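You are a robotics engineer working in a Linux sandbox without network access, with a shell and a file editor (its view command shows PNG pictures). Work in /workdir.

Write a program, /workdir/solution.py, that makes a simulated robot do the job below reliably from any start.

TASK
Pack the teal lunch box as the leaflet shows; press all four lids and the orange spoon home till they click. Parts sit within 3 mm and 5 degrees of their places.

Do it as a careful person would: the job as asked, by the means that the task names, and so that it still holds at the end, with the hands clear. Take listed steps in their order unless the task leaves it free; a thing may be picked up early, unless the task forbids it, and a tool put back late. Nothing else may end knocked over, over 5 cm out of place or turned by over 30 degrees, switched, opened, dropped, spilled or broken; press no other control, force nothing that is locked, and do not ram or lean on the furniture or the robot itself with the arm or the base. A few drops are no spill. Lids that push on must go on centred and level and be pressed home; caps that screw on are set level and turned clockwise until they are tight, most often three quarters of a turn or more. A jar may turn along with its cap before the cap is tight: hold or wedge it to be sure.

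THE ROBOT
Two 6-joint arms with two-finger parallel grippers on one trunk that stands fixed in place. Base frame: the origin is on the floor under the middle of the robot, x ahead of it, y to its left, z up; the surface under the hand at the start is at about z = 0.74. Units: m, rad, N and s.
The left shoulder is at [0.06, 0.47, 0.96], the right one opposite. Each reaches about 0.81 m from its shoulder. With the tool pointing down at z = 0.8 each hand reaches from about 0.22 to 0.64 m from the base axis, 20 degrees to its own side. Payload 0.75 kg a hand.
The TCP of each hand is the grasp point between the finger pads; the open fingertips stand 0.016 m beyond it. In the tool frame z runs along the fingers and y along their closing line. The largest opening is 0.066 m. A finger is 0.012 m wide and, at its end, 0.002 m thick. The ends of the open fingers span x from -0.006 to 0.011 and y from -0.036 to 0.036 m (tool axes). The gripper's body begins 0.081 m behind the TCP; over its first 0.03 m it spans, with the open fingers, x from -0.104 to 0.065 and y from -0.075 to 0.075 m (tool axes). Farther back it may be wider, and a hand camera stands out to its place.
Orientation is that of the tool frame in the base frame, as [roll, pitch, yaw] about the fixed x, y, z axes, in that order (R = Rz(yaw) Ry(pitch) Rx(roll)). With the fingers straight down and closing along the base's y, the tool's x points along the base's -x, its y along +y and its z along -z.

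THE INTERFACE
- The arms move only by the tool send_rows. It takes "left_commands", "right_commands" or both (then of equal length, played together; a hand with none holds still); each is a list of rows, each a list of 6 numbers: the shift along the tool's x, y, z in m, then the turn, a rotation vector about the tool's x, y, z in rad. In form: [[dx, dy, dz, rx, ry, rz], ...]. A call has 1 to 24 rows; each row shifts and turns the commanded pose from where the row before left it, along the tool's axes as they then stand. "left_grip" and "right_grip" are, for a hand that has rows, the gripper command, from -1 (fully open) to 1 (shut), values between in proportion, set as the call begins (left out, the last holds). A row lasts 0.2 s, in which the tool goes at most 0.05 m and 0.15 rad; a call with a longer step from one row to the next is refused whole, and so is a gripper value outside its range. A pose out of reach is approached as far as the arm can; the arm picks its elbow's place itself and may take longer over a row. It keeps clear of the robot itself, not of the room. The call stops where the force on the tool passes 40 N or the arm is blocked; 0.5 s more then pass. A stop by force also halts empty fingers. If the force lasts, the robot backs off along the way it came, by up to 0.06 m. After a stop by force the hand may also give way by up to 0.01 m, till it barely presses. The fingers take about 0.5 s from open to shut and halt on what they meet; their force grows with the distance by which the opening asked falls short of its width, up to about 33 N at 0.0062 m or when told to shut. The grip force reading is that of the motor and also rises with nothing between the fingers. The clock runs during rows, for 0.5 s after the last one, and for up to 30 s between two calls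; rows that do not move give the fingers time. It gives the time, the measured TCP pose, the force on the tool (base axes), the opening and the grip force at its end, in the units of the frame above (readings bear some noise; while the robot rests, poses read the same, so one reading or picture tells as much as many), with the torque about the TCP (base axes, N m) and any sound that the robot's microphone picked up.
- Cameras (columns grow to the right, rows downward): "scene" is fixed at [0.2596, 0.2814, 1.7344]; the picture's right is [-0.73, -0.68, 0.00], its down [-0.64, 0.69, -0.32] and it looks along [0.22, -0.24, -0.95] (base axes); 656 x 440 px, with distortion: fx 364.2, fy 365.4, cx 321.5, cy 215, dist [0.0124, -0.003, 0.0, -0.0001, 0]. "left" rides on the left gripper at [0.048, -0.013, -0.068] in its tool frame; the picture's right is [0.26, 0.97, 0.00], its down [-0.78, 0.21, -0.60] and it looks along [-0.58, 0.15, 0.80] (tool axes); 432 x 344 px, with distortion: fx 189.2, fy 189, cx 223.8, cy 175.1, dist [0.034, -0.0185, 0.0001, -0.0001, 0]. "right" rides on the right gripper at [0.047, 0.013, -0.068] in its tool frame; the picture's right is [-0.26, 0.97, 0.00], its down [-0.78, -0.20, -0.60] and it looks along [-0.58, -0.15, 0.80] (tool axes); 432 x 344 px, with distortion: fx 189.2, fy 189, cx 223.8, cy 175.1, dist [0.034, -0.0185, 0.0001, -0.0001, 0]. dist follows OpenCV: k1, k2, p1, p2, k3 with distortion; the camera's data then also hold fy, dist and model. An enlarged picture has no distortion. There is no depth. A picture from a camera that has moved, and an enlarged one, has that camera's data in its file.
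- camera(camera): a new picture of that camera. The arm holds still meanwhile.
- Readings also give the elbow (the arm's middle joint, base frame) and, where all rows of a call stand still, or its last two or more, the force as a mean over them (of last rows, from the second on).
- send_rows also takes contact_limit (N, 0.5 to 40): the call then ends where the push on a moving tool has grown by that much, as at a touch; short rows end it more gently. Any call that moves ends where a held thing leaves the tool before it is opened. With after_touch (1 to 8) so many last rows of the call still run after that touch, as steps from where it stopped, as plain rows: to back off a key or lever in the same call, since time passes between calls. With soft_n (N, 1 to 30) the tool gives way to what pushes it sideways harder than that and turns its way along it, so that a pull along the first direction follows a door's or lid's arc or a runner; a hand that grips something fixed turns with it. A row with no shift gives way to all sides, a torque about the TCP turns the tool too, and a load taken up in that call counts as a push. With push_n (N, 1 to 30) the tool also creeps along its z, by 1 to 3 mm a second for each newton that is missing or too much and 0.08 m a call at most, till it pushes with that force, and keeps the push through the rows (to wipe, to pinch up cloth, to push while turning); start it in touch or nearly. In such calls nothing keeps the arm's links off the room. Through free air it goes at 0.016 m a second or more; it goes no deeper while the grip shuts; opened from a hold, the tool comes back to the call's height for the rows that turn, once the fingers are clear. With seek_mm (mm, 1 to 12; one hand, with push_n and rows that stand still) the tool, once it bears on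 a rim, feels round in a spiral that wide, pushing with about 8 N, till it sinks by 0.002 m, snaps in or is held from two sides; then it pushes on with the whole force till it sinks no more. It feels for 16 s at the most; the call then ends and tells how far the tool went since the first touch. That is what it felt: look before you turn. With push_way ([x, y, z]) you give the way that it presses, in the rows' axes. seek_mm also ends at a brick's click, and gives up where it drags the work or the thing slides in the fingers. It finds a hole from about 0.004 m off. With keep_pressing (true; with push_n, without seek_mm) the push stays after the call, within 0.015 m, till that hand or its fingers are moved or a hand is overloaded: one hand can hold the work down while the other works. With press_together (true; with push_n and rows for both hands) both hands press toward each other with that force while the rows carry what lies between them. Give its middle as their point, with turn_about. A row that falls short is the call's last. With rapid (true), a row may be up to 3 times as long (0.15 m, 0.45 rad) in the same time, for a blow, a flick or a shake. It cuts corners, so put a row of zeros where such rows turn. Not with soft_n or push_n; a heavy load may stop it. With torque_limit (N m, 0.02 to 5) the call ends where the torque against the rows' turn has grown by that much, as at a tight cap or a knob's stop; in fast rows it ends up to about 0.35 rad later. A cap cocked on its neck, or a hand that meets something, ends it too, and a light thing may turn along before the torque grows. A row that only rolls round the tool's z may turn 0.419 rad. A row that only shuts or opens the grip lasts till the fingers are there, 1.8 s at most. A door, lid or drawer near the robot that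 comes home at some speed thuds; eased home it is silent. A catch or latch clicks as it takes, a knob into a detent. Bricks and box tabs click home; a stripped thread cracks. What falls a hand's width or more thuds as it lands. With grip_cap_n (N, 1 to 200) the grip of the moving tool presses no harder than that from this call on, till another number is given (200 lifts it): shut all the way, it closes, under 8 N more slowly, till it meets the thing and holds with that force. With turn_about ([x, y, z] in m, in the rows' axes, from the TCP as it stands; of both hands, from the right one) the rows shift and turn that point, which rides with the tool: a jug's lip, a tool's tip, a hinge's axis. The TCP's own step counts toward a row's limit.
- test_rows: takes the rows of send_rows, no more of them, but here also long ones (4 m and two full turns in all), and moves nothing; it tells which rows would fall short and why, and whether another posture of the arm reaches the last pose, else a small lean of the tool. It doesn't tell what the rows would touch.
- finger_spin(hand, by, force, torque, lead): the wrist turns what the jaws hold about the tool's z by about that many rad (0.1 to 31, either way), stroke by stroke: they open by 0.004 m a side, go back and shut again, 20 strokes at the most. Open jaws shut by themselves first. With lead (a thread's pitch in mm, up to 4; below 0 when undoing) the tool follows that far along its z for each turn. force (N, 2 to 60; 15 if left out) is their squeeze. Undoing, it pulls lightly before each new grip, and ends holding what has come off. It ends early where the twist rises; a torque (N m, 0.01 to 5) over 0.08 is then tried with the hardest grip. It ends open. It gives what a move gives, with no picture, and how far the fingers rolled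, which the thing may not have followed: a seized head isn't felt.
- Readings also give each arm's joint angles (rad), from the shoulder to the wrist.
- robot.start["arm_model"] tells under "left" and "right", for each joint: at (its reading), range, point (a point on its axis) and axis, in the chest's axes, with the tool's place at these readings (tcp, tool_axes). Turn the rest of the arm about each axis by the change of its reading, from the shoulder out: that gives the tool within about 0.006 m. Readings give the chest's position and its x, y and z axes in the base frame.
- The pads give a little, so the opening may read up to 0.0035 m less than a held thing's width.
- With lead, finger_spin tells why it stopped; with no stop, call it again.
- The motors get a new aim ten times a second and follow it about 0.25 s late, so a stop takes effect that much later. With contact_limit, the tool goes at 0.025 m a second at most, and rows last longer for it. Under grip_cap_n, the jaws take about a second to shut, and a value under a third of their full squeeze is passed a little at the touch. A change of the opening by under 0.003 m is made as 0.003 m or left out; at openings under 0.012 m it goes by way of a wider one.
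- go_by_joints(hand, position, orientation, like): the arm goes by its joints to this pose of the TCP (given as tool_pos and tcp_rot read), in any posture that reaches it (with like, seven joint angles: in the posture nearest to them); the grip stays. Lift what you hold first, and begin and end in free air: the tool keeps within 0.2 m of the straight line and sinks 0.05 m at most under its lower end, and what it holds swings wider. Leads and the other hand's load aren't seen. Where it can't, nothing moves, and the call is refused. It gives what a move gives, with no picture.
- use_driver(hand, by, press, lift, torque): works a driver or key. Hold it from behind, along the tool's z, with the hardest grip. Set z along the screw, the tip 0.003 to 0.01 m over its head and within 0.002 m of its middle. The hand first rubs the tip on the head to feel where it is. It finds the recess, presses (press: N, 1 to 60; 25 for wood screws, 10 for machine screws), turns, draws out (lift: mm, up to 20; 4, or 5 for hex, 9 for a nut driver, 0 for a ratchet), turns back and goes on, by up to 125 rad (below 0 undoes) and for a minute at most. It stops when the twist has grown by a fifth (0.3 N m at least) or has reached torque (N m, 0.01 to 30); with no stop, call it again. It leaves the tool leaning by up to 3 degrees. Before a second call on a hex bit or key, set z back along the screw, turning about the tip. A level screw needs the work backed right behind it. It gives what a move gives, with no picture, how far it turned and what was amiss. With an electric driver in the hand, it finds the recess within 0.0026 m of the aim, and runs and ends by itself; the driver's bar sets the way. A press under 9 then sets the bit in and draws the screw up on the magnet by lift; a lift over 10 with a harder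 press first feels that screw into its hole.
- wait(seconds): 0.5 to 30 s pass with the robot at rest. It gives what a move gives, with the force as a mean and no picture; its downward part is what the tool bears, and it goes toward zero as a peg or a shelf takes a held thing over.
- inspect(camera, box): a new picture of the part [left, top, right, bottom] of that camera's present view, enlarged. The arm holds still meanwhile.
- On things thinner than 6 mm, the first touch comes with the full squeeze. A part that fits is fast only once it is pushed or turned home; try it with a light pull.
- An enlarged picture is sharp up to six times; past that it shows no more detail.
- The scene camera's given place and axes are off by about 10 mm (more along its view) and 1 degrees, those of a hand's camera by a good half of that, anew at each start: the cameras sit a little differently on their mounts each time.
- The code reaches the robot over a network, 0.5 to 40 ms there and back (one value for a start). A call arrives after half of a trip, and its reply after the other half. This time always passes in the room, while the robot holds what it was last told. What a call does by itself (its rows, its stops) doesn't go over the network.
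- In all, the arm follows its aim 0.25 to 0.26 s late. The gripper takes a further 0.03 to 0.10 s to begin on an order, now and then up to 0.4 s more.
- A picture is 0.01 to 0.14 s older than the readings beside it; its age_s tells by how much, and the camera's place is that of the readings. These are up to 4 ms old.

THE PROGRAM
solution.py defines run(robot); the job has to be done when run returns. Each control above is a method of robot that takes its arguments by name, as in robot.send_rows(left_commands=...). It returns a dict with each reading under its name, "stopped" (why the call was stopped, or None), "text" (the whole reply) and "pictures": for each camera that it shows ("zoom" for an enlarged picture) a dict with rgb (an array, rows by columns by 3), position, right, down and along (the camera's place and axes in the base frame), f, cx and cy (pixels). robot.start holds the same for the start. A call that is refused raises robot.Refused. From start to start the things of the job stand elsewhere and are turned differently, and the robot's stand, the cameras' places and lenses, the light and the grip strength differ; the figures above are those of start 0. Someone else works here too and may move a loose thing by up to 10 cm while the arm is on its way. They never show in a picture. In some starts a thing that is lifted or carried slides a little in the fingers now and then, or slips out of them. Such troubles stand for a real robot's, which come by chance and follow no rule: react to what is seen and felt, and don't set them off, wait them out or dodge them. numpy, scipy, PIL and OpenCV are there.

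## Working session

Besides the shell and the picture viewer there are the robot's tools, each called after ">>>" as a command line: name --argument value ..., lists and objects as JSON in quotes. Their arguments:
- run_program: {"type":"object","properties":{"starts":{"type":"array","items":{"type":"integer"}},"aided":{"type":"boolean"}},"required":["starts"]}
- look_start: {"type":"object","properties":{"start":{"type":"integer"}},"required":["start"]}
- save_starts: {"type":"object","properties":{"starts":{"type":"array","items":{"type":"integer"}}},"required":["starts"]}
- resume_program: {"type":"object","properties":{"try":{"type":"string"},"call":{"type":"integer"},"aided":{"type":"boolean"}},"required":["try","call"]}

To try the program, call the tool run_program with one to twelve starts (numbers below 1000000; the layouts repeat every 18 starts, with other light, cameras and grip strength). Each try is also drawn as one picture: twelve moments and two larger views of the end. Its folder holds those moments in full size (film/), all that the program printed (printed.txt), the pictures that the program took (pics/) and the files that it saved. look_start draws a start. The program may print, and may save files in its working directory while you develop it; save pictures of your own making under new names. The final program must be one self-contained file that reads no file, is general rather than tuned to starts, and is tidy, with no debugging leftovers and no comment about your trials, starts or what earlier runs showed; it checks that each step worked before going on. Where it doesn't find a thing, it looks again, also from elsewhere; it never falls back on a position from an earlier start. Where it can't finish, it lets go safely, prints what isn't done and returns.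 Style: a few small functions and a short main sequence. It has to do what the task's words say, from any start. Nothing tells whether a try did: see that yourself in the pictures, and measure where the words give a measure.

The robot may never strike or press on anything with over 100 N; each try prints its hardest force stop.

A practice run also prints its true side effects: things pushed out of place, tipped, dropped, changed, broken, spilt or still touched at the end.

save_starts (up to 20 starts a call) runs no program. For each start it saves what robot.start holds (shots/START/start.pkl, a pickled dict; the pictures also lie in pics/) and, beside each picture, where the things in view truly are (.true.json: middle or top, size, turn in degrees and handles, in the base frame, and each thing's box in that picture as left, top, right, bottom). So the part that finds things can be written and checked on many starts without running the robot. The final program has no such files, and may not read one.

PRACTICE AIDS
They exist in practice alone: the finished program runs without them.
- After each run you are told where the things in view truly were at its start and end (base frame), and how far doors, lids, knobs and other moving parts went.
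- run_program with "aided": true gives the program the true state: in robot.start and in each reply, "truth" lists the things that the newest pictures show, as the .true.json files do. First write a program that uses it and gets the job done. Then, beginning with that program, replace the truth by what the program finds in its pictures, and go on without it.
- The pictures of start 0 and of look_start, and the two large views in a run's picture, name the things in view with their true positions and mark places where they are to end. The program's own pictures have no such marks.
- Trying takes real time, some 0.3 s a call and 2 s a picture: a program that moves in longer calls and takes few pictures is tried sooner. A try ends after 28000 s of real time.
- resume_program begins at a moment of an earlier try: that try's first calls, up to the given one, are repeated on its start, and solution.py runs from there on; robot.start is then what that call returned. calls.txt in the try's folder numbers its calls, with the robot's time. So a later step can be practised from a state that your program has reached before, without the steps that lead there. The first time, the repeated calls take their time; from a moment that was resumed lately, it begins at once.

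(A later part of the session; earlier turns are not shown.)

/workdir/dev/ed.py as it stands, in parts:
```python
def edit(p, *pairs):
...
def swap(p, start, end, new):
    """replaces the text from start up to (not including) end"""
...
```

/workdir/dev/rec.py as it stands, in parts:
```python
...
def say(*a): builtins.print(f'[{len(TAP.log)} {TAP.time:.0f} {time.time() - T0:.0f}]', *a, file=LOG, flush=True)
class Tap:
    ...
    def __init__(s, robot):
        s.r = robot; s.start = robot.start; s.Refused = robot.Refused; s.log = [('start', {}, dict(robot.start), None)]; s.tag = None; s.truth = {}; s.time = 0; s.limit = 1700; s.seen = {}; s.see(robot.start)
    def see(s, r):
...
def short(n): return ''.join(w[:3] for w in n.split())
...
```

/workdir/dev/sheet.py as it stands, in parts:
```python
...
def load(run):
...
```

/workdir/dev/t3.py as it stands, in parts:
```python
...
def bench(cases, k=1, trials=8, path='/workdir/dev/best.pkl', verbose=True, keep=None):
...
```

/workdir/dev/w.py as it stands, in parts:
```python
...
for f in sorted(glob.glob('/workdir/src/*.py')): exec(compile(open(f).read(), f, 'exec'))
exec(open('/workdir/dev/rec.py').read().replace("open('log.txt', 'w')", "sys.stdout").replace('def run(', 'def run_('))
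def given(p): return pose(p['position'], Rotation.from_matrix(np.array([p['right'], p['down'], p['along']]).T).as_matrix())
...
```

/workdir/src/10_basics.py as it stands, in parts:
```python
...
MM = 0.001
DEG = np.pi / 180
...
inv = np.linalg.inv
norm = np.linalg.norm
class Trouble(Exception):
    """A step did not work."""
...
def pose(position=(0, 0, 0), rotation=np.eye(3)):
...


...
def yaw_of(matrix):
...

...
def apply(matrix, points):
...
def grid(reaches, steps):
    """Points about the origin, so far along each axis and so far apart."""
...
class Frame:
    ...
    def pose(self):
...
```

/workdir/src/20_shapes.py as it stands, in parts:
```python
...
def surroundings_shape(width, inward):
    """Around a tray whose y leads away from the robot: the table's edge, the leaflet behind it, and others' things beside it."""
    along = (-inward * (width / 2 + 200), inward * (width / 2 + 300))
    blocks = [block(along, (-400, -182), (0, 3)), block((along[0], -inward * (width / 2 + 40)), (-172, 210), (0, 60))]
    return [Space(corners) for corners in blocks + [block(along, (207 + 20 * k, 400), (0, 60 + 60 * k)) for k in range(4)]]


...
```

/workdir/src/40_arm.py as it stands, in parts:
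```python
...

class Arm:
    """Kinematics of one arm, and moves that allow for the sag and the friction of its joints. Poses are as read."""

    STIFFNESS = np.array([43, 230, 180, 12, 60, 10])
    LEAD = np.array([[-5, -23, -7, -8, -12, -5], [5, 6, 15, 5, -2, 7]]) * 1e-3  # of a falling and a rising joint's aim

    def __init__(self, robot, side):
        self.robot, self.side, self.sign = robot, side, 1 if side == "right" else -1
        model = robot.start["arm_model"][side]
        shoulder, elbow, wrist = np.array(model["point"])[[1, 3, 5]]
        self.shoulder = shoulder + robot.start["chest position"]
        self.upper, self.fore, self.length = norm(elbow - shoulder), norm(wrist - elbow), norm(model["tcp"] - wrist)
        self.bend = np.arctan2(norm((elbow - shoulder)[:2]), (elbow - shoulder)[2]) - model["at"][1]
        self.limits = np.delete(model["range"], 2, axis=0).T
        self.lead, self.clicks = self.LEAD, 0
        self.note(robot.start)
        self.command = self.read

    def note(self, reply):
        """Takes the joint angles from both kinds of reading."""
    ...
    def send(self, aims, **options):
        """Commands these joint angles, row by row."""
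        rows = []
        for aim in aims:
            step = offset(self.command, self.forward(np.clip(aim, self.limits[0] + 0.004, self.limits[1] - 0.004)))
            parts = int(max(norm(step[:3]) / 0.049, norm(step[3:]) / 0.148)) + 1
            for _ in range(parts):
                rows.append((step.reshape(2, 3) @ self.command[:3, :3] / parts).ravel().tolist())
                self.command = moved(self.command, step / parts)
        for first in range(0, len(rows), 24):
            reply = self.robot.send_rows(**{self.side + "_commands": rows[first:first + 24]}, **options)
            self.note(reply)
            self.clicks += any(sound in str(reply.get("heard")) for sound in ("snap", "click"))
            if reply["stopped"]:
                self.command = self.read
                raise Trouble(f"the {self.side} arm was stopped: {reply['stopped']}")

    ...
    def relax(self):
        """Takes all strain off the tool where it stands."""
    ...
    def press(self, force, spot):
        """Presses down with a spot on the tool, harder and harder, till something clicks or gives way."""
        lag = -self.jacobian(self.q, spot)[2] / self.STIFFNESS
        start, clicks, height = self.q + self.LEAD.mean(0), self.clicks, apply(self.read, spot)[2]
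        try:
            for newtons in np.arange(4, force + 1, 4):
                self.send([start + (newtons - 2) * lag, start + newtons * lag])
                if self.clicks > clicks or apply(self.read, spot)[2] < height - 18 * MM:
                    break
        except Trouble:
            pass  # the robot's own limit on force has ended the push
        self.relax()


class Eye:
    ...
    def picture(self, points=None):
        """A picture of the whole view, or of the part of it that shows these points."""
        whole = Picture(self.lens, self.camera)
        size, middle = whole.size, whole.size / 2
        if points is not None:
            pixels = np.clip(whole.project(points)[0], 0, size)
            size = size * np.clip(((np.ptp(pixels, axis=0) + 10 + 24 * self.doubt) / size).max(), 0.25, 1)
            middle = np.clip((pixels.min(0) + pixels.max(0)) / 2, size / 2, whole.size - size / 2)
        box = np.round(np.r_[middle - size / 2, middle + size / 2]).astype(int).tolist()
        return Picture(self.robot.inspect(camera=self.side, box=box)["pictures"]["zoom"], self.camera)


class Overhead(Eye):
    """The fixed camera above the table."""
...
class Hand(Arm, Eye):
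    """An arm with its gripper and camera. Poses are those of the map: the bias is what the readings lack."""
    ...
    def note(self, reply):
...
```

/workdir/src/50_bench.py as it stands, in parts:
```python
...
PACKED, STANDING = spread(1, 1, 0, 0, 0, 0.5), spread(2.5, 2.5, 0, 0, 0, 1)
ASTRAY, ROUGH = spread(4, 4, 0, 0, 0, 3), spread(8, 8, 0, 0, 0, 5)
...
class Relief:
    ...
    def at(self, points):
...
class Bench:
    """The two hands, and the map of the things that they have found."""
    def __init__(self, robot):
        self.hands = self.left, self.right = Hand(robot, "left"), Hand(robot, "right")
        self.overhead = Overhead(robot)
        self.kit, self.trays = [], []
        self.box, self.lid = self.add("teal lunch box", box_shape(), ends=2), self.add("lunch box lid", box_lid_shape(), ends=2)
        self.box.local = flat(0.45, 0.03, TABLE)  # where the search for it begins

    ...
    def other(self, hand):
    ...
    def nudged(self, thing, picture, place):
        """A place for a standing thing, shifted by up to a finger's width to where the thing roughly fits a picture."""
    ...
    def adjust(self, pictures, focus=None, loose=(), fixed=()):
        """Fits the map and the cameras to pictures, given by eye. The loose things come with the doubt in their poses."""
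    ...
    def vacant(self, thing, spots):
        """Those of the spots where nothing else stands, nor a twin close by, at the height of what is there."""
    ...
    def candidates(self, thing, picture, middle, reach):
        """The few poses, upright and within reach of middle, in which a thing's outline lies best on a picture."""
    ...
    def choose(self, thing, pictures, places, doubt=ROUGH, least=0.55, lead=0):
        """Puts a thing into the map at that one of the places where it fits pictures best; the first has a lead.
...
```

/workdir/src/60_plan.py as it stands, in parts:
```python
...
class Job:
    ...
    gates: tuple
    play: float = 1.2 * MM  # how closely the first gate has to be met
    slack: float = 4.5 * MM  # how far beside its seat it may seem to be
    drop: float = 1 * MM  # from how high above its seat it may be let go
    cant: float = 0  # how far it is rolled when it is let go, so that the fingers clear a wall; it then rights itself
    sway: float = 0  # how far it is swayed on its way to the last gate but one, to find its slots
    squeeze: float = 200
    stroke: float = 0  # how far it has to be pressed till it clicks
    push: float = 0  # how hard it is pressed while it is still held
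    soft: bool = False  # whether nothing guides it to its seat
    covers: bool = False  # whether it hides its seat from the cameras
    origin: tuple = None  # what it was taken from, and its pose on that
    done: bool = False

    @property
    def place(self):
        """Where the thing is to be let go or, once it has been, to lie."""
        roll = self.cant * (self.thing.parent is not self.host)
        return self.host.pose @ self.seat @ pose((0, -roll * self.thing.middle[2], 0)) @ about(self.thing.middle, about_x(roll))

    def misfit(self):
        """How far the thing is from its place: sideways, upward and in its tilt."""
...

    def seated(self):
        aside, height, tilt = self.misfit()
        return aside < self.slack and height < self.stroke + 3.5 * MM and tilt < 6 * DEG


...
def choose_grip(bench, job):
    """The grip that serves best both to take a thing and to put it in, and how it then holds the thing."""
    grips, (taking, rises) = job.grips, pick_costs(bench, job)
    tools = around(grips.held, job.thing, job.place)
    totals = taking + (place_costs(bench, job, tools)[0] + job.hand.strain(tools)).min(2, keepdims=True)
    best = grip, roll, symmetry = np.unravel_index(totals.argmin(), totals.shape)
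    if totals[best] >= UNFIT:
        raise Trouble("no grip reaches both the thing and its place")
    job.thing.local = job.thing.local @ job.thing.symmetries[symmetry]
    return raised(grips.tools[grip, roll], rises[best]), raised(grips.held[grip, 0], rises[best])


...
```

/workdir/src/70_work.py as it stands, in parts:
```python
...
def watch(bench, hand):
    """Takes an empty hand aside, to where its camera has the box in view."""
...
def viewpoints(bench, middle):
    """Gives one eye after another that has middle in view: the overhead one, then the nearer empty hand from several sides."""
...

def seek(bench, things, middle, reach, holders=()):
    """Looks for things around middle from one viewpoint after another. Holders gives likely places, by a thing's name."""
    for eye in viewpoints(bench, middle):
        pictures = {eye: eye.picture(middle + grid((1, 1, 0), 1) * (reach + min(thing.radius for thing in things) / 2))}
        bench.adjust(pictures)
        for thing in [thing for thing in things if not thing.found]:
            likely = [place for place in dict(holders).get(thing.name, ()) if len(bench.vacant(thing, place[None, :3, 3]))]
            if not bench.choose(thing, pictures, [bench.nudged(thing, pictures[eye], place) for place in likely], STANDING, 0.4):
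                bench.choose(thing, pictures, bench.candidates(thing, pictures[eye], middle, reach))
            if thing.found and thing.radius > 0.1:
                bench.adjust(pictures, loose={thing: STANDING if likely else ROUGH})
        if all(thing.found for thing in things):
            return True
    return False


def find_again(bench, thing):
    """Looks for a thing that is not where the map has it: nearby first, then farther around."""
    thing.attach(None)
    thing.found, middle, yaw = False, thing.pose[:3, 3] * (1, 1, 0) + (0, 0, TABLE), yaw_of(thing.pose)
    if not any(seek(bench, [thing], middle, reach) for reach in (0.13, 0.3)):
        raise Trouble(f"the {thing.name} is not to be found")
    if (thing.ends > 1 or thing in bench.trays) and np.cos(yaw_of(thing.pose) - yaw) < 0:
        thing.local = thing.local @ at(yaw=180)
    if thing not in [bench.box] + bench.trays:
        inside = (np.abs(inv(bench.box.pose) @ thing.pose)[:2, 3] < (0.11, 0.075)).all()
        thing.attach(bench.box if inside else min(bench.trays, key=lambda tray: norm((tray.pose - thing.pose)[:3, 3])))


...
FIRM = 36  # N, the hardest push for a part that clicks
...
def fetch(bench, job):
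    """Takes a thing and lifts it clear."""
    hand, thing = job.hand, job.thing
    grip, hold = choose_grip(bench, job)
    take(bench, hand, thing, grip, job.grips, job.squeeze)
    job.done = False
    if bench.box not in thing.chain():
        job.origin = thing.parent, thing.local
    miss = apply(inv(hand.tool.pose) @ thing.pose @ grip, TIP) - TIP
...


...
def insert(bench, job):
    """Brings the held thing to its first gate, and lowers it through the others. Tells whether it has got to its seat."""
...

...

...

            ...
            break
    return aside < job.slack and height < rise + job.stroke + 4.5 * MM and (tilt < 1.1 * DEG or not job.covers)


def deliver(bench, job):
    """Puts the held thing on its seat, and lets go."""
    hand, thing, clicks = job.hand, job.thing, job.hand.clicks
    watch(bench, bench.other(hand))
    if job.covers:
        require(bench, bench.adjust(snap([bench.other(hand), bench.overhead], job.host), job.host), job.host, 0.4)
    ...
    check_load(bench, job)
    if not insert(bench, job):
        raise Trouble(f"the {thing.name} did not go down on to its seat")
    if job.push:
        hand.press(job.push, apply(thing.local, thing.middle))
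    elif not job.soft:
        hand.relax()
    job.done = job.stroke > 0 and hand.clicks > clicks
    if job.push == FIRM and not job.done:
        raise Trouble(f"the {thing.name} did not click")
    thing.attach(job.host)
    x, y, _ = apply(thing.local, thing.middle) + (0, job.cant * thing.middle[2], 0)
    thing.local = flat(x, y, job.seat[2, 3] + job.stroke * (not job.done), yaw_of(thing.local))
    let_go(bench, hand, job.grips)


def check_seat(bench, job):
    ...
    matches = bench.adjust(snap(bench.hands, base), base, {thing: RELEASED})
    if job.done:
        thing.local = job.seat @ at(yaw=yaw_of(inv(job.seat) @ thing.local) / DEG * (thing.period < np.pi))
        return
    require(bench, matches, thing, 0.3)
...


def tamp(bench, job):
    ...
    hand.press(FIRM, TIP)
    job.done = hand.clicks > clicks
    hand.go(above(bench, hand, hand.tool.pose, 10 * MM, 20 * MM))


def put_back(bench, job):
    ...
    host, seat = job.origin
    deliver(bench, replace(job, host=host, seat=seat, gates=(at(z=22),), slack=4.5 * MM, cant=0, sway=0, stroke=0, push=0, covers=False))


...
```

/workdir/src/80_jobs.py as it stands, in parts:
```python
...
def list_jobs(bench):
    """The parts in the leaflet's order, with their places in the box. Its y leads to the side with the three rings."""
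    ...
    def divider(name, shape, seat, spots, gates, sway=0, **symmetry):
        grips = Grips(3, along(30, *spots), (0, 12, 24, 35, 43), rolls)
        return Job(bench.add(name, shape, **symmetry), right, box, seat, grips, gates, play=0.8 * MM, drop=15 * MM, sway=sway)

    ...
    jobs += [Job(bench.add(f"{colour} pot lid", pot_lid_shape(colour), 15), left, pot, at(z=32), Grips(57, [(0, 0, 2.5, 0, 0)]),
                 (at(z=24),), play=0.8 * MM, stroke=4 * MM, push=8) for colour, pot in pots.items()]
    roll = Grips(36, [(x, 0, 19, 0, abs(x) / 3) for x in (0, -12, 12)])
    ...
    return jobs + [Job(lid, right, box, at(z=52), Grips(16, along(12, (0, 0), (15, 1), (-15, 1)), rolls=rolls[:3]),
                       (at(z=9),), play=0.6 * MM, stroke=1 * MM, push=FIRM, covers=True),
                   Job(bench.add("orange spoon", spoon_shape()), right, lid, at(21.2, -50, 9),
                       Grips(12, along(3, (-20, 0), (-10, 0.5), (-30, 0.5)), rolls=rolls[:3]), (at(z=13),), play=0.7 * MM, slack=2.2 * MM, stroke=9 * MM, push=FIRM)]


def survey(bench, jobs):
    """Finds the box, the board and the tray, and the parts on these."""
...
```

View /workdir/start0/pics/000_scene.png

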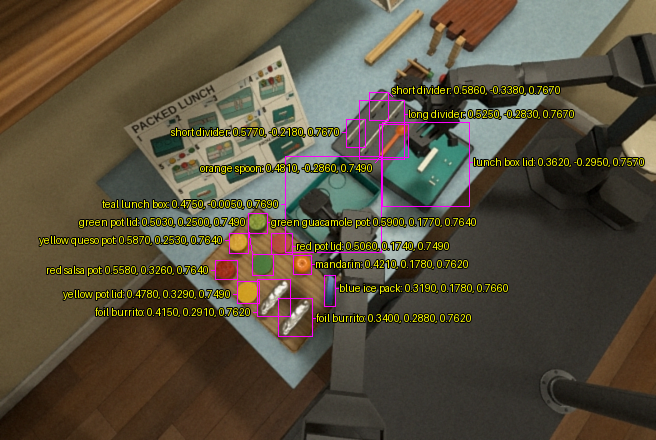

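```bash
cd /workdir; ls runs | tail -30 | tr '\n' ' '; for s in 6 10 14 8; do echo "== $s"; grep -E "END (foil|blue|mand)|REVIEW" runs/021_start$s/log.txt | cut -c1-330 | sed 's/  */ /g' | head -8; done
```

```text
018_start15 018_start2 018_start3 018_start4 018_start5 018_start7 019_start13 019_start14 019_start16 019_start2 019_start3 019_start4 019_start5 019_start7 020_start1 020_start11 020_start3 020_start5 020_start7 020_start9 021_start0 021_start10 021_start12 021_start13 021_start14 021_start16 021_start17 021_start2 021_start6 021_start8 == 6
[569 990 1262] END foil burrito [0.7 0. 0. ] done true [-54.12 -54.92 -7. ] yaw 0 tilt [2, 2] map-true [1.06 0.35 0.4 ]
[627 1094 1402] END foil burrito [2.07 0. 0. ] done true [-52.58 -12.84 -7. ] yaw 1 tilt [2, 2] map-true [0.74 1.03 0.4 ]
[699 1233 1560] END blue ice pack [0.65 0. 0. ] done true [ 20.75 -32.96 -3. ] yaw 91 tilt [0] map-true [0.69 0.3 0.9 ]
[777 1370 1725] END mandarin [0.33 0. 0. ] done true [ 73.79 -32.18 -7. ] yaw 76 tilt [0] map-true [ 1.5 -0.64 0.9 ]
[782 1374 1734] REVIEW foibur 0.3 true [-54.2 -54.91 -7. ] yaw -0 tilt [2, 2] map-true [0.73 1.12 0.4 ]; foibur 2.4 true [-52.4 -12.76 -7. ] yaw 1 tilt [2, 2] map-true [1.28 1.18 0.4 ]; bluicepac 0.4 true [ 20.75 -32.96 -3. ] yaw 91 tilt [0] map-true [0.99 0.34 0.9 ]; man 0.5 true [ 73.79 -32.18 -7. ] yaw 76 tilt [0] m
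== 10
[539 898 1107] END foil burrito [1.61 0. 0. ] done true [-55.4 -54.43 -7. ] yaw -1 tilt [2, 2] map-true [1. 1.55 0.4 ]
[585 986 1211] END foil burrito [2.44 0.71 0.3 ] true [-50.74 -9.49 -7. ] yaw 179 tilt [2, 2] map-true [-0.14 -0.29 1.11]
[626 1055 1291] END blue ice pack [ 1.48 -0. 0. ] done true [ 22.52 -30.86 -3. ] yaw 90 tilt [0] map-true [ 0.25 -0.37 0.9 ]
[679 1139 1396] END mandarin [1.22 0. 0. ] done true [ 76.08 -33.12 -7. ] yaw -168 tilt [0] map-true [0.3 0.28 0.9 ]
[684 1144 1405] REVIEW foibur 2.8 true [-55.4 -54.43 -7. ] yaw -1 tilt [2, 2] map-true [-0.55 0.98 0.4 ]; foibur 2.7 true [-50.74 -9.49 -7. ] yaw 179 tilt [2, 2] map-true [0.08 0.01 1.11]; bluicepac 1.8 true [ 22.52 -30.86 -3. ] yaw 90 tilt [0] map-true [ 0.16 -0. 0.9 ]; man 0.9 true [ 76.08 -33.12 -7. ] yaw -168 
== 14
[574 1023 1224] END foil burrito [3.21 1.42 0.75] true [-55.58 -50.6 -7. ] yaw 180 tilt [2, 2] map-true [ 0.64 -0.62 1.82]
[647 1179 1401] END foil burrito [0.84 0. 0. ] done true [-55.43 -8.31 -7. ] yaw 180 tilt [2, 2] map-true [ 1.62 -1.41 0.4 ]
[730 1329 1571] END blue ice pack [0.72 0. 0. ] done true [ 21.28 -31.83 -3. ] yaw 89 tilt [0] map-true [ 0.22 -0.22 0.9 ]
[779 1417 1662] END mandarin [ 1.49 -0. 0. ] done true [ 76.48 -33.57 -7. ] yaw -179 tilt [0] map-true [0.11 0.53 0.9 ]
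[784 1421 1670] REVIEW foibur 1.9 true [-55.7 -51.6 -7. ] yaw 180 tilt [2, 2] map-true [ 1.43 -0.7 1.82]; foibur 1.5 true [-54.55 -9.42 -7. ] yaw 180 tilt [2, 2] map-true [ 0.03 -0.23 0.4 ]; bluicepac 0.8 true [ 21.28 -31.83 -3. ] yaw 89 tilt [0] map-true [0.49 0.04 0.9 ]; man 1.9 true [ 76.48 -33.57 -7. ] yaw -179 ti
== 8
[574 1020 1361] END foil burrito [2.79 1.18 0.8 ] true [-54.99 -56.11 -7. ] yaw -2 tilt [2, 2] map-true [ 1.16 -0.41 1.58]
[673 1240 1651] END foil burrito [0.98 0. 0. ] done true [-52.22 -12.09 -7. ] yaw -179 tilt [2, 2] map-true [-0.32 1.23 0.4 ]
[723 1337 1752] END blue ice pack [ 1.19 -0. 0. ] done true [ 22.44 -32.4 -3. ] yaw 90 tilt [0] map-true [0.48 0.65 0.9 ]
```

```bash
cd /workdir; grep -n "fetch foil" runs/021_start14/log.txt | cut -c1-60; n=$(grep "fetch foil" runs/021_start14/log.txt | head -1 | sed 's/^\[\([0-9]*\).*/\1/'); m=$(grep "fetch blue" runs/021_start14/log.txt | head -1 | sed 's/^\[\([0-9]*\).*/\1/'); ./lg 021_start14 $n $m | cut -c1-200
```

```text
433:[478 835 1011] fetch foil burrito
492:[576 1027 1227] fetch foil burrito
478 look l [0.1 -0.5 0.4 -0.1 -0.1 0] r [-0.1 0.1 -0.1 0 0 0] tealunbox:.69/156 yelpotlid:.91/99
478 END yellow pot lid [0 0 0] done true [69 44.9 13] yaw 164 tilt [0] map-true [-0.7 1.5 -0.1]
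478 choose_stand -> (array([391, 17.6]), -173, None) cpu 0.7
478 fetch foil burrito
478 choose_grip -> ('[0 0 20] [-12 0 0]', '[-12 0 0]') cpu 0.1
481 look l [1.2 2.4 1.8 -0.2 -0.1 0.2] tealunbox:.94/78 foibur:.72/52 foibur:.59/52
486 look l [-0.9 -0.9 1.1 -0.3 0 -0.3] tealunbox:.92/75 foibur:.63/61 foibur:.62/29
493 lower True [-0.7 -0.6 0.9 -0.3 -0.5 -0.8]
494 grip l 0 -> 34.8 3.3
495 deliver foil burrito
495 choose_seat -> (180, np.float64(2.8)) cpu 0
498 look l [4 1.5 6.4 0.5 -0.9 0.7] r [0.1 0.4 0 0 0.1 0.1] tealunbox:.85/154 foibur:.60/106 foibur:.55/58
498  in box [-58.1 -49 93 -1.1 -21 -177.5] tilt [2, 13] map-true [0.9 -0.6 -0.4]
498 choose_seat -> (180, np.float64(0)) cpu 0
502 look l [-0.2 0.1 -0.5 -0.1 0.1 -0.3] r [0.1 0 -0.1 -0.1 0 0] tealunbox:.79/175 foibur:.60/105 foibur:.51/49
502  in box [-52.9 -41.3 61.7 0.4 -19.5 -178.8] tilt [2, 12] map-true [0.8 -1.7 0.4]
511 look l [-0.5 -0.4 -0.5 0 0 -0.2] r [0.2 0.2 -0.1 0 0 0] tealunbox:.84/147 foibur:.62/107 foibur:.48/47
511  in box [-52.8 -51.4 61.1 4.3 15.1 178.3] tilt [2, 10] map-true [2.3 -0.6 -0.1]
522 look l [0 0.1 -0.1 0.1 0 0] r [0 -0.1 0 0 0 0] tealunbox:.85/147 foibur:.64/107 foibur:.48/47
522  in box [-54.8 -52 58.5 2.5 15.8 179.1] tilt [2, 10] map-true [2.1 -0.3 0.3]
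528 look l [0 0.1 0.1 0 0 0.1] r [0 -0.1 -0.1 -0.1 0 -0.1] tealunbox:.88/143 foibur:.70/107 foibur:.54/48
528  in box [-53.3 -53 60.3 3.2 15.6 178.7] tilt [2, 10] map-true [2.7 -1.3 0.1]
534 lower True [-0.4 -1.1 0.3 -0.1 -0.2 -0.5]
536 look l [1.4 0.9 0.7 -0.5 -0.1 0.1] r [-0.1 -0.2 0.2 -0.1 -0.1 0] tealunbox:.85/180 foibur:.60/92 foibur:.46/33
536  in box [-55.5 -53.5 7.6 0.9 -19.6 -178.7] tilt [2, 13] map-true [-0.5 -1.9 1.3]
542 look l [-1.2 -1.3 -0.3 0.4 0 -0.2] r [0.1 0.2 0.1 0.1 0 0] tealunbox:.89/146 foibur:.63/105 foibur:.50/47
542  in box [-51.9 -52 57.9 8.3 15.9 177.7] tilt [2, 10] map-true [2 -0.8 -0.3]
560 look l [-0.1 0.7 -0.6 0.2 0.1 0.1] r [0 -0.2 -0.1 0 0 0] tealunbox:.88/144 foibur:.68/109 foibur:.54/48
560  in box [-54 -52 59.4 4.4 15.3 178.3] tilt [2, 8] map-true [3.2 -0.4 0.2]
566 lower True [-0.1 -0.8 0.9 -0.1 -0.8 -1.2]
568 look l [-0.1 -0.1 0.6 -0.1 0.1 -0.1] r [0 -0.2 0 0 0.1 0] tealunbox:.89/181 foibur:.66/93 foibur:.44/33
568  in box [-53.8 -52.7 8 0.6 19.8 178.2] tilt [2, 11] map-true [2.7 -0.3 0.7]
574 look l [0.9 0.6 -0.7 0 0.3 0.3] r [-0.1 0.1 -0.1 -0.1 0.1 0] tealunbox:.85/216 foibur:.71/85 foibur:.53/52
574 END foil burrito [3.2 1.4 0.8] true [-55.6 -50.6 -7] yaw 180 tilt [2, 2] map-true [0.6 -0.6 1.8]
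574 TROUBLE foil burrito: the foil burrito does not sit right
576 choose_stand -> (array([390, 18.8]), -172, None) cpu 0.6
576 fetch foil burrito
576 choose_grip -> ('[0 0 20] [-12 0 0]', '[-12 0 0]') cpu 0.1
579 look l [-0.1 -0.2 0.5 0.4 0.1 0.2] tealunbox:.87/67 foibur:.85/57
584 look l [-0.7 -0.5 -0.3 -0.4 -0.1 -0.2] tealunbox:.92/67 foibur:.79/71
593 lower True [0 -0.4 0 -0.1 -0.1 0.3]
594 grip l 0 -> 34.8 3.3
595 deliver foil burrito
595 choose_seat -> (180, np.float64(14.9)) cpu 0
599 look l [-2.1 -0.4 -2.9 -0.1 0.3 -0.3] r [0.1 0.1 -0.1 0 0.1 0] tealunbox:.88/194 foibur:.55/47 foibur:.57/113
599  in box [-54.2 -26.2 79 0.2 -11.1 179.5] tilt [9, 2] map-true [-0.4 -0.7 -0.1]
599 choose_seat -> (180, np.float64(17.6)) cpu 0
604 look l [-0.5 -0.5 -0.2 -0.1 0 0] r [0.1 0 -0.1 0 0.1 0] tealunbox:.87/195 foibur:.55/52 foibur:.58/113
604  in box [-54.1 -18 59.5 0.9 -12.7 179] tilt [10, 2] map-true [-0.2 -0.9 -0.6]
615 look l [-0.1 -0.2 -0.1 -0.1 0.1 -0.1] r [0 -0.1 -0.3 0 0.1 0] tealunbox:.87/194 foibur:.53/55 foibur:.55/115
615  in box [-53.5 -9.9 60.8 2.7 -16.2 179.1] tilt [12, 2] map-true [-0.2 -1.5 -0.4]
619 lower True [0 -2.3 -0.3 -0.4 -0.2 0.4]
621 look l [-0.4 1.1 0.1 0.1 0 -0.1] r [0.1 -0.2 0 -0.1 0 0] tealunbox:.91/169 foibur:.52/65 foibur:.60/87
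621  in box [-51.5 -8.6 24.4 1.8 -12.7 178.9] tilt [10, 2] map-true [1.4 -1.5 1.3]
635 look l [0 -0.7 -0.7 0 0.1 0.1] r [0.1 0 0.2 0 0 -0.1] tealunbox:.87/192 foibur:.61/50 foibur:.50/109
635  in box [-52.3 -9.6 60.1 3.1 -16.2 178.7] tilt [12, 2] map-true [3.2 -0.5 0.9]
639 lower True [0 -0.9 -0.3 -0.1 -0.1 -0.4]
641 look l [-0.6 0.8 0.4 0.1 -0.2 -0.1] r [0.1 -0.2 -0.1 -0.1 0.1 0] tealunbox:.87/169 foibur:.56/66 foibur:.63/88
641  in box [-53.4 -9.9 23.9 0.4 -12.6 179] tilt [10, 2] map-true [2.5 -1.1 1.9]
647 look l [0.7 0 -0.4 -0.1 0.1 0.1] r [-0.1 -0.1 0.2 0 -0.1 0] tealunbox:.86/225 foibur:.76/80 foibur:.60/70
647 END foil burrito [0.8 0 0] done true [-55.4 -8.3 -7] yaw 180 tilt [2, 2] map-true [1.6 -1.4 0.4]
647 choose_stand -> (array([389.9, 19]), -172, None) cpu 0.6
647 fetch blue ice pack
647 choose_grip -> ('[0 0 37] [0 0 0]', '.] [0 0 0]') cpu 0.1
```

```bash
cd /workdir; cat runs/021_start*/log.txt | grep '!!' | sed 's/^\[[^]]*\] *//' | cut -c1-170 | sed 's/[0-9.]\+/N/g' | sort | uniq -c | sort -rn | head -12; ./p <<'EOF'
import pickle,glob,collections
c=collections.Counter()
for f in glob.glob('/workdir/runs/021_start*/log.pkl')[:4]:
    for nm,kw,r,tag in pickle.load(open(f,'rb')):
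        if r.get('heard'): c[nm,tag,str(r['heard'])[:50]]+=1
print(*c.items(),sep='\n')
EOF
```

```text
     25 !! {'heard': 'snap'} ['heard: snap']
      2 !! {'stopped': 'stopped in row N (left hand): the force on the tool passed its limit at N N (the readings are from after the stop); the commanded pose is now the measure
      1 !! {'stopped': 'stopped in row N (left hand): the held thing left the tool; the commanded pose is now the measured one', 'stopped in row N (left hand)': 'the held thing
(('send_rows', 'green pot lid', 'snap'), 3)
(('send_rows', 'red pot lid', 'snap'), 3)
(('send_rows', 'yellow pot lid', 'snap'), 3)
(('send_rows', 'lunch box lid', 'snap'), 2)
(('send_rows', 'orange spoon', 'snap'), 2)
```

```bash
cd /workdir; ./lg 021_start0 0 24 | cut -c1-260; echo; grep -E "TROUBLE" runs/021_start17/log.txt | head -8 | cut -c1-150;  ./lg 021_start17 0 24 | cut -c1-260
```

```text
6 look s [0 0 0 0 0 0]
6 look s [0.3 -0.4 0.9 0.1 0.1 0] tealunbox:.75/97
6 seek -> True cpu 1.5
8 look l [0.8 -3.7 -0.7 2.9 -2.2 -1.1] tealunbox:.88/147
9 look s [0 0.1 -0.3 0 0 0] tealunbox:.73/67
9 look s [0.1 0 -0.3 0 0 0] tealunbox:.69/67
9 seek -> True cpu 1.2
10 look s [0.1 0 0 0 0 0] tealunbox:.73/69
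10 seek -> True cpu 1.6
11 look s [0 0 1.1 0 0 0] tealunbox:.71/112
11 look s [0.1 -0.1 0.9 0 0 0] tealunbox:.69/112
11 seek -> True cpu 1.7
12 look s [-0.1 0.1 1.5 0 0 0] tealunbox:.74/115
12 look s [0 -0.1 0.9 0 0 0] tealunbox:.75/115
12 look s [0 0 0 0 0 0] tealunbox:.74/115
12 seek -> True cpu 4.9
13 look l [0 -0.1 1.2 -0.2 0 -0.3] tealunbox:.82/167
14 look r [6.7 -1.7 3.2 2.7 0.6 -1.7] tealunbox:.82/149
14 choose_stand -> (array([481.3, -2.5]), -89, None) cpu 1.7
14 fetch long divider
14 choose_grip -> ('[65 0 31.9] [-24 0 180]', '[-24 0 180]') cpu 0.1
17 look r [7 2.2 -1.2 -0.8 -0.4 -0.2] tealunbox:.52/50 londiv:.72/41
23 look r [0.1 -0.5 0.1 -0.2 -0.5 -0.1] tealunbox:.54/51 londiv:.82/67

[161 286 378] TROUBLE short divider: the short divider has slid in the fingers
[570 1007 1263] TROUBLE foil burrito: no grip reaches both the thing and its place
[572 1011 1266] TROUBLE foil burrito: no grip reaches both the thing and its place
[574 1014 1269] TROUBLE foil burrito: no grip reaches both the thing and its place
[576 1018 1272] TROUBLE foil burrito: no grip reaches both the thing and its place
[578 1021 1275] TROUBLE foil burrito: no grip reaches both the thing and its place
[580 1024 1278] TROUBLE foil burrito: no grip reaches both the thing and its place
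[582 1028 1282] TROUBLE foil burrito: no grip reaches both the thing and its place
6 look s [0 0 0 0 0 0]
6 look s [0.2 0 1.2 0 0 0] tealunbox:.84/82
6 seek -> True cpu 1.3
7 look s [0 0 -2 0 0 0] tealunbox:.90/95
7 look s [0 0 -0.4 0 0 0] tealunbox:.89/95
7 seek -> True cpu 1.3
8 look s [0.1 0 -1.2 0 0 0] tealunbox:.92/98
11 look l [6.8 -3.8 -1.9 1.9 0.7 -0.7] tealunbox:.83/38
11 seek -> True cpu 2.3
13 look l [-8.2 -10.1 0.2 1.1 -1.5 -1.7] tealunbox:.87/148
14 look s [0 -0.1 -0.7 0 0 0] tealunbox:.83/65
14 look s [0 0 -0.6 0 0 0] tealunbox:.87/65
14 seek -> True cpu 1.9
15 look s [0.1 0 -2.9 0 0 0] tealunbox:.89/43
15 look s [0.1 0 -1.4 0 0 0] tealunbox:.89/43
15 look s [0 0 -1 0 0 0] tealunbox:.89/43
15 seek -> True cpu 4.5
16 look l [0 0.1 -1.7 0.1 0 0] tealunbox:.86/171
17 look r [-5.1 -14.2 5.6 -0.9 -3.4 2.6] tealunbox:.84/138
17 choose_stand -> (array([478.4, 26.6]), 13, ('left', '[-112.5 48 48] [0 0 -90]', array([382.4, -13.4]), 1)) cpu 1.8
20 look l [1.8 2.8 2.8 -0.5 -0.2 0.1] tealunbox:.70/51
```

```bash
cd /workdir; cp -r src src_021; ./p <<'EOF'
from ed import *
A='/workdir/src/40_arm.py'; W='/workdir/src/70_work.py'; J='/workdir/src/80_jobs.py'; P='/workdir/src/60_plan.py'; B='/workdir/src/50_bench.py'; S='/workdir/src/20_shapes.py'; V='/workdir/src/30_vision.py'
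edit(A,'''class Arm:
''','''class Link:
    """The robot's controls, with a count of the clicks that it has heard."""

    def __init__(self, robot):
        self.robot, self.start, self.clicks = robot, robot.start, 0

    def call(self, control, **arguments):
        try:
            reply = getattr(self.robot, control)(**arguments)
        except self.robot.Refused as refusal:
            raise Trouble(f"the robot refused: {refusal}") from refusal
        self.clicks += any(sound in str(reply.get("heard")) for sound in ("snap", "click"))
        return reply


class Arm:
''','self.lead, self.clicks = self.LEAD, 0','self.lead = self.LEAD',
'''            reply = self.robot.send_rows(**{self.side + "_commands": rows[first:first + 24]}, **options)
            self.note(reply)
            self.clicks += any(sound in str(reply.get("heard")) for sound in ("snap", "click"))
''','''            reply = self.robot.call("send_rows", **{self.side + "_commands": rows[first:first + 24]}, **options)
            self.note(reply)
''','self.q + self.LEAD.mean(0), self.clicks, apply','self.q + self.LEAD.mean(0), self.robot.clicks, apply','if self.clicks > clicks or','if self.robot.clicks > clicks or',
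'self.robot.inspect(camera=self.side, box=box)','self.robot.call("inspect", camera=self.side, box=box)')
edit(B,'''        self.hands = self.left, self.right = Hand(robot, "left"), Hand(robot, "right")
        self.overhead = Overhead(robot)
''','''        self.robot = Link(robot)
        self.hands = self.left, self.right = Hand(self.robot, "left"), Hand(self.robot, "right")
        self.overhead = Overhead(self.robot)
''')
edit(P,'''    push: float = 0  # how hard it is pressed while it is still held
''','''    held_home: bool = False  # whether it is pressed home before it is let go
''','''    done: bool = False
''','''    clicks: int = 0  # how many clicks had been heard when it was last brought to its seat
    done: bool = False
''','''    def seated(self):
''','''    def clicked(self):
        return self.stroke > 0 and self.hand.robot.clicks > self.clicks

    def seated(self):
''','''        raise Trouble("no grip reaches both the thing and its place")
''','''        job.thing.found = False
        raise Trouble("no grip reaches both the thing and its place")
''')
edit(W,'''    hand, thing, clicks = job.hand, job.thing, job.hand.clicks
    watch(bench, bench.other(hand))
''','''    hand, thing, job.clicks = job.hand, job.thing, bench.robot.clicks
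    watch(bench, bench.other(hand))
''','''    if not insert(bench, job):
''','''    if not insert(bench, job) and not job.clicked():
''','''    if job.push:
        hand.press(job.push, apply(thing.local, thing.middle))
    elif not job.soft:
        hand.relax()
    job.done = job.stroke > 0 and hand.clicks > clicks
    if job.push == FIRM and not job.done:
        raise Trouble(f"the {thing.name} did not click")
''','''    if job.held_home:
        hand.press(FIRM, apply(thing.local, thing.middle))
        if not job.clicked():
            raise Trouble(f"the {thing.name} did not click")
    elif not job.soft:
        hand.relax()
''','job.stroke * (not job.done)','job.stroke * (not job.clicked())',
'''    if job.done:
        thing.local = job.seat @ at(yaw=yaw_of(inv(job.seat) @ thing.local) / DEG * (thing.period < np.pi))
''','''    if job.clicked():
        thing.local, job.done = job.seat @ at(yaw=yaw_of(inv(job.seat) @ thing.local) / DEG * (thing.period < np.pi)), True
''','''    hand, thing, clicks = job.hand, job.thing, job.hand.clicks
    top =''','''    hand, thing = job.hand, job.thing
    top =''','''    job.done = hand.clicks > clicks
''','','stroke=0, push=0, covers','stroke=0, held_home=False, covers',
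'''    return aside < job.slack and height < rise + job.stroke + 4.5 * MM and (tilt < 1.1 * DEG or not job.covers)
''','''    most = (job.drop if job.soft and free else rise) + job.stroke + 4.5 * MM
    return aside < job.slack and height < most and (tilt < 1.1 * DEG or not job.covers)
''')
swap(W,'def seek(','def find_again(','''def identify(bench, thing, pictures, middle, reach, likely, least):
    """Looks for a thing in one picture: first in the likely places, then anywhere within reach of middle."""
    picture, = pictures.values()
    likely = [bench.nudged(thing, picture, place) for place in likely if len(bench.vacant(thing, place[None, :3, 3]))]
    if not bench.choose(thing, pictures, likely, STANDING, 0.4):
        bench.choose(thing, pictures, bench.candidates(thing, picture, middle, reach), least=least)
    if thing.found and thing.radius > 0.1:
        bench.adjust(pictures, loose={thing: STANDING if likely else ROUGH})


def seek(bench, things, middle, reach, holders=()):
    """Looks for things around middle from one viewpoint after another. Holders gives likely places, by a thing's name.

    Those that show clearly claim their places first. A small thing has to be borne out by a hand's camera.
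    """
    size = min(thing.radius for thing in things)
    for eye in viewpoints(bench, middle):
        pictures = {eye: eye.picture(middle + grid((1, 1, 0), 1) * (reach + size / 2))}
        for thing, match in bench.adjust(pictures).items():
            thing.found &= not (thing in things and match.count > 20 and match.share < 0.5)
        for least, thing in product((0.75, 0.55), things):
            if not thing.found:
                identify(bench, thing, pictures, middle, reach, dict(holders).get(thing.name, ()), least)
        if all(thing.found for thing in things) and (size > 0.13 or eye is not bench.overhead):
            return True
    return False


''')
edit(J,'stroke=4 * MM, push=8)','stroke=4 * MM)','stroke=1 * MM, push=FIRM','stroke=1 * MM, held_home=True','stroke=9 * MM, push=FIRM','stroke=9 * MM, held_home=True','(0, 12, 24, 35, 43)','(0, 12, 24, 35, 43, 51)')
edit(S,'(-400, -182)','(-400, -205)')
edit('/workdir/dev/rec.py','s.limit = 1700','s.limit = 2600')
EOF
cat > dev/e15.py <<'EOF'


def main(R):
    b = Bench(R); jobs = list_jobs(b)
    try: survey(b, jobs)
    except Trouble as t: say('TROUBLE', t)
    T = [x for e in TAP.log for x in e[2].get('truth') or []]; box = [x for x in T if x['name'] == b.box.name][-1]; d = b.box.pose[:2, 3] - box['centre'][:2]
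    say('SURVEY', *[f"{short(j.thing.name)} {min([norm(apply(j.thing.pose, (0, 0, 0))[:2] - d - x['centre'][:2]) for x in T if x['name'] == j.thing.name], default=9) / MM:.0f}" for j in jobs])
EOF
./mk dev/e15.py; cd dev; time python3 t6.py 16 3 8 13
```

```text
16: | BOX [391. 145.] -78 | lond l43 ^3 d566 | shod l43 ^6 d587 | shod l43 r-5 ^7 d559 | greg l12 d419 | yelq l12 d517 | foib l0 ^1 d423 | foib l0 ^14 d399 | blui l0 ^6 d468 | man l0 ^8 d517 | BOX [379. 137.] -90 | lunb l35 r5 d569 | oras l35 d555
3: | BOX [400. 104.] -87 | lond l35 d532 | shod l43 r-5 ^5 d577 | shod l35 r-16 ^3 d555 | greg l12 d459 | yelq l12 d549 | foib l0 ^1 d462 | foib l0 ^14 d434 | blui l0 ^6 d499 | man l12 ^6 d514 | lunb l35 r5 d559 | oras l35 d539
8: | BOX [423.  78.] -83 | lond l35 d540 | shod l43 ^4 d553 | shod l35 r-5 d537 | greg l24 d474 | yelq l24 d555 | foib l0 ^1 d494 | foib l0 ^14 d469 | blui l0 ^6 d536 | man l12 ^6 d551 | lunb l24 d585 | oras l35 d534
13: | BOX [414.  63.] -87 | lond l24 d537 | shod l35 r-5 d557 | shod l35 r-5 ^3 d521 | greg l24 d479 | yelq l24 d558 | foib l0 ^1 d501 | foib l0 ^14 d474 | blui l0 ^6 d540 | man l12 ^6 d555 | lunb l35 r5 d548 | oras l24 d542Traceback (most recent call last):
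  File "/tmp/a8856.py", line 4, in <module>
    edit(A,'''class Arm:
    ~~~~^^^^^^^^^^^^^^^^
    ''','''class Link:
    ^^^^^^^^^^^^^^^^^^
    ...<21 lines>...
    ''','self.q + self.LEAD.mean(0), self.clicks, apply','self.q + self.LEAD.mean(0), self.robot.clicks, apply','if self.clicks > clicks or','if self.robot.clicks > clicks or',
    ^^^^^^^^^^^^^^^^^^^^^^^^^^^^^^^^^^^^^^^^^^^^^^^^^^^^^^^^^^^^^^^^^^^^^^^^^^^^^^^^^^^^^^^^^^^^^^^^^^^^^^^^^^^^^^^^^^^^^^^^^^^^^^^^^^^^^^^^^^^^^^^^^^^^^^^^^^^^^^^^^^^^^^^^^^^^
    'self.robot.inspect(camera=self.side, box=box)','self.robot.call("inspect", camera=self.side, box=box)')
    ^^^^^^^^^^^^^^^^^^^^^^^^^^^^^^^^^^^^^^^^^^^^^^^^^^^^^^^^^^^^^^^^^^^^^^^^^^^^^^^^^^^^^^^^^^^^^^^^^^^^^^^^
  File "/workdir/dev/ed.py", line 2, in edit
    p = '/workdir/' + p; s = open(p).read()
                             ~~~~^^^
FileNotFoundError: [Errno 2] No such file or directory: '/workdir//workdir/src/40_arm.py'

real	1m17.786s
user	1m13.205s
sys	0m3.965s
```

```bash
cd /workdir; cat dev/ed.py; cat p; sed -i "s#p = '/workdir/' + p#p = p if p[0] == '/' else '/workdir/' + p#" dev/ed.py; ls /tmp/a8856.py && (cd dev; python3 /tmp/a8856.py); cd /workdir; diff -r src src_021 | grep -c '^<'; ./mk dev/e15.py; cd dev; (python3 t6.py 16 3 & python3 t6.py 8 13; wait)
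```

```text
def edit(p, *pairs):
    p = '/workdir/' + p; s = open(p).read()
    for a, b in zip(pairs[::2], pairs[1::2]):
        assert s.count(a) == 1, (p, s.count(a), a)
        s = s.replace(a, b)
    open(p, 'w').write(s)
def swap(p, start, end, new):
    """replaces the text from start up to (not including) end"""
    p = '/workdir/' + p; s = open(p).read(); assert s.count(start) == 1, (p, s.count(start), start)
    i = s.index(start); j = s.index(end, i + 1) if end else len(s)
    open(p, 'w').write(s[:i] + new + s[j:])
#!/bin/bash
# runs python from stdin with dev/v.py loaded; removes the old picture first
cd /workdir; rm -f pics/a.png; { echo "import sys; sys.path.insert(0,'/workdir/dev')"; cat; } > /tmp/a$$.py; OMP_NUM_THREADS=1 python3 /tmp/a$$.py; rm /tmp/a$$.py
0
16: | BOX [391. 145.] -78 | lond l43 ^3 d566 | shod l43 ^6 d587 | shod l43 r-5 ^7 d559 | greg l12 d419 | yelq l12 d517 | foib l0 ^1 d423 | foib l0 ^14 d399 | blui l0 ^6 d468 | man l0 ^8 d517 | BOX [379. 137.] -90 | lunb l35 r5 d569 | oras l35 d555
3: | BOX [400. 104.] -87 | lond l35 d532 | shod l43 r-5 ^5 d577 | shod l35 r-16 ^3 d555 | greg l12 d459 | yelq l12 d549 | foib l0 ^1 d462 | foib l0 ^14 d434 | blui l0 ^6 d499 | man l12 ^6 d514 | lunb l35 r5 d559 | oras l35 d539
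8: | BOX [423.  78.] -83 | lond l35 d540 | shod l43 ^4 d553 | shod l35 r-5 d537 | greg l24 d474 | yelq l24 d555 | foib l0 ^1 d494 | foib l0 ^14 d469 | blui l0 ^6 d536 | man l12 ^6 d551 | lunb l24 d585 | oras l35 d534
13: | BOX [414.  63.] -87 | lond l24 d537 | shod l35 r-5 d557 | shod l35 r-5 ^3 d521 | greg l24 d479 | yelq l24 d558 | foib l0 ^1 d501 | foib l0 ^14 d474 | blui l0 ^6 d540 | man l12 ^6 d555 | lunb l35 r5 d548 | oras l24 d542ls: cannot access '/tmp/a8856.py': No such file or directory
```

```bash
cd /workdir; ./p <<'EOF'
from ed import *
A='src/40_arm.py'; W='src/70_work.py'; J='src/80_jobs.py'; P='src/60_plan.py'; B='src/50_bench.py'; S='src/20_shapes.py'; V='src/30_vision.py'
edit(A,'''class Arm:
''','''class Link:
    """The robot's controls, with a count of the clicks that it has heard."""

    def __init__(self, robot):
        self.robot, self.start, self.clicks = robot, robot.start, 0

    def call(self, control, **arguments):
        try:
            reply = getattr(self.robot, control)(**arguments)
        except self.robot.Refused as refusal:
            raise Trouble(f"the robot refused: {refusal}") from refusal
        self.clicks += any(sound in str(reply.get("heard")) for sound in ("snap", "click"))
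        return reply


class Arm:
''','self.lead, self.clicks = self.LEAD, 0','self.lead = self.LEAD',
'''            reply = self.robot.send_rows(**{self.side + "_commands": rows[first:first + 24]}, **options)
            self.note(reply)
            self.clicks += any(sound in str(reply.get("heard")) for sound in ("snap", "click"))
''','''            reply = self.robot.call("send_rows", **{self.side + "_commands": rows[first:first + 24]}, **options)
            self.note(reply)
''','self.q + self.LEAD.mean(0), self.clicks, apply','self.q + self.LEAD.mean(0), self.robot.clicks, apply','if self.clicks > clicks or','if self.robot.clicks > clicks or',
'self.robot.inspect(camera=self.side, box=box)','self.robot.call("inspect", camera=self.side, box=box)')
edit(B,'''        self.hands = self.left, self.right = Hand(robot, "left"), Hand(robot, "right")
        self.overhead = Overhead(robot)
''','''        self.robot = Link(robot)
        self.hands = self.left, self.right = Hand(self.robot, "left"), Hand(self.robot, "right")
        self.overhead = Overhead(self.robot)
''')
edit(P,'''    push: float = 0  # how hard it is pressed while it is still held
''','''    held_home: bool = False  # whether it is pressed home before it is let go
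''','''    done: bool = False
''','''    clicks: int = 0  # how many clicks had been heard when it was last brought to its seat
    done: bool = False
''','''    def seated(self):
''','''    def clicked(self):
        return self.stroke > 0 and self.hand.robot.clicks > self.clicks

    def seated(self):
''','''        raise Trouble("no grip reaches both the thing and its place")
''','''        job.thing.found = False
        raise Trouble("no grip reaches both the thing and its place")
''')
edit(W,'''    hand, thing, clicks = job.hand, job.thing, job.hand.clicks
    watch(bench, bench.other(hand))
''','''    hand, thing, job.clicks = job.hand, job.thing, bench.robot.clicks
    watch(bench, bench.other(hand))
''','''    if not insert(bench, job):
''','''    if not insert(bench, job) and not job.clicked():
''','''    if job.push:
        hand.press(job.push, apply(thing.local, thing.middle))
    elif not job.soft:
        hand.relax()
    job.done = job.stroke > 0 and hand.clicks > clicks
    if job.push == FIRM and not job.done:
        raise Trouble(f"the {thing.name} did not click")
''','''    if job.held_home:
        hand.press(FIRM, apply(thing.local, thing.middle))
        if not job.clicked():
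            raise Trouble(f"the {thing.name} did not click")
    elif not job.soft:
        hand.relax()
''','job.stroke * (not job.done)','job.stroke * (not job.clicked())',
'''    if job.done:
        thing.local = job.seat @ at(yaw=yaw_of(inv(job.seat) @ thing.local) / DEG * (thing.period < np.pi))
''','''    if job.clicked():
        thing.local, job.done = job.seat @ at(yaw=yaw_of(inv(job.seat) @ thing.local) / DEG * (thing.period < np.pi)), True
''','''    hand, thing, clicks = job.hand, job.thing, job.hand.clicks
    top =''','''    hand, thing = job.hand, job.thing
    top =''','''    job.done = hand.clicks > clicks
''','','stroke=0, push=0, covers','stroke=0, held_home=False, covers',
'''    return aside < job.slack and height < rise + job.stroke + 4.5 * MM and (tilt < 1.1 * DEG or not job.covers)
''','''    most = (job.drop if job.soft and free else rise) + job.stroke + 4.5 * MM
    return aside < job.slack and height < most and (tilt < 1.1 * DEG or not job.covers)
''')
swap(W,'def seek(','def find_again(','''def identify(bench, thing, pictures, middle, reach, likely, least):
    """Looks for a thing in one picture: first in the likely places, then anywhere within reach of middle."""
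    picture, = pictures.values()
    likely = [bench.nudged(thing, picture, place) for place in likely if len(bench.vacant(thing, place[None, :3, 3]))]
    if not bench.choose(thing, pictures, likely, STANDING, 0.4):
        bench.choose(thing, pictures, bench.candidates(thing, picture, middle, reach), least=least)
    if thing.found and thing.radius > 0.1:
        bench.adjust(pictures, loose={thing: STANDING if likely else ROUGH})


def seek(bench, things, middle, reach, holders=()):
    """Looks for things around middle from one viewpoint after another. Holders gives likely places, by a thing's name.

    Those that show clearly claim their places first. A small thing has to be borne out by a hand's camera.
    """
    size = min(thing.radius for thing in things)
    for eye in viewpoints(bench, middle):
        pictures = {eye: eye.picture(middle + grid((1, 1, 0), 1) * (reach + size / 2))}
        for thing, match in bench.adjust(pictures).items():
            thing.found &= not (thing in things and match.count > 20 and match.share < 0.5)
        for least, thing in product((0.75, 0.55), things):
            if not thing.found:
                identify(bench, thing, pictures, middle, reach, dict(holders).get(thing.name, ()), least)
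        if all(thing.found for thing in things) and (size > 0.13 or eye is not bench.overhead):
            return True
    return False


''')
edit(J,'stroke=4 * MM, push=8)','stroke=4 * MM)','stroke=1 * MM, push=FIRM','stroke=1 * MM, held_home=True','stroke=9 * MM, push=FIRM','stroke=9 * MM, held_home=True','(0, 12, 24, 35, 43)','(0, 12, 24, 35, 43, 51)')
edit(S,'(-400, -182)','(-400, -205)')
edit('dev/rec.py','s.limit = 1700','s.limit = 2600')
EOF
./mk dev/e15.py; cd dev; (python3 t6.py 16 3 & python3 t6.py 8 13; wait)
```

```text
16: | BOX [367. 145.] -78 | lond l43 ^3 d550 | shod l43 ^6 d582 | shod l43 r-5 ^7 d553 | greg l12 d401 | yelq l12 d501 | foib l0 ^1 d405 | foib l0 ^14 d383 | blui l0 ^6 d452 | man l0 ^8 d502 | lunb l35 r5 d588 | oras l35 d555
3: | BOX [376. 104.] -87 | lond l24 d542 | shod l43 r-5 ^4 d576 | shod l51 r-10 ^11 d535 | greg l12 d441 | yelq l12 d529 | foib l0 ^1 d445 | foib l0 ^6 d418 | blui l0 ^6 d484 | man l12 ^4 d508 | lunb l35 r5 d556 | oras l24 d556
8: | BOX [399.  78.] -83 | lond l24 d545 | shod l35 d556 | shod l35 r-5 d528 | greg l24 d458 | yelq l24 d541 | foib l0 ^1 d477 | foib l0 ^14 d453 | blui l0 ^6 d522 | man l12 ^6 d537 | lunb l24 d570 | oras l24 d546
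13: | BOX [390.  55.] -87 | lond l12 d545 | shod l24 r-5 d549 | shod l35 r-5 ^3 d505 | greg l24 d470 | yelq l24 d530 | foib l0 ^1 d490 | foib l0 ^6 d465 | blui l0 ^6 d533 | man l12 ^6 d548 | lunb l24 d553 | oras l24 d522
```

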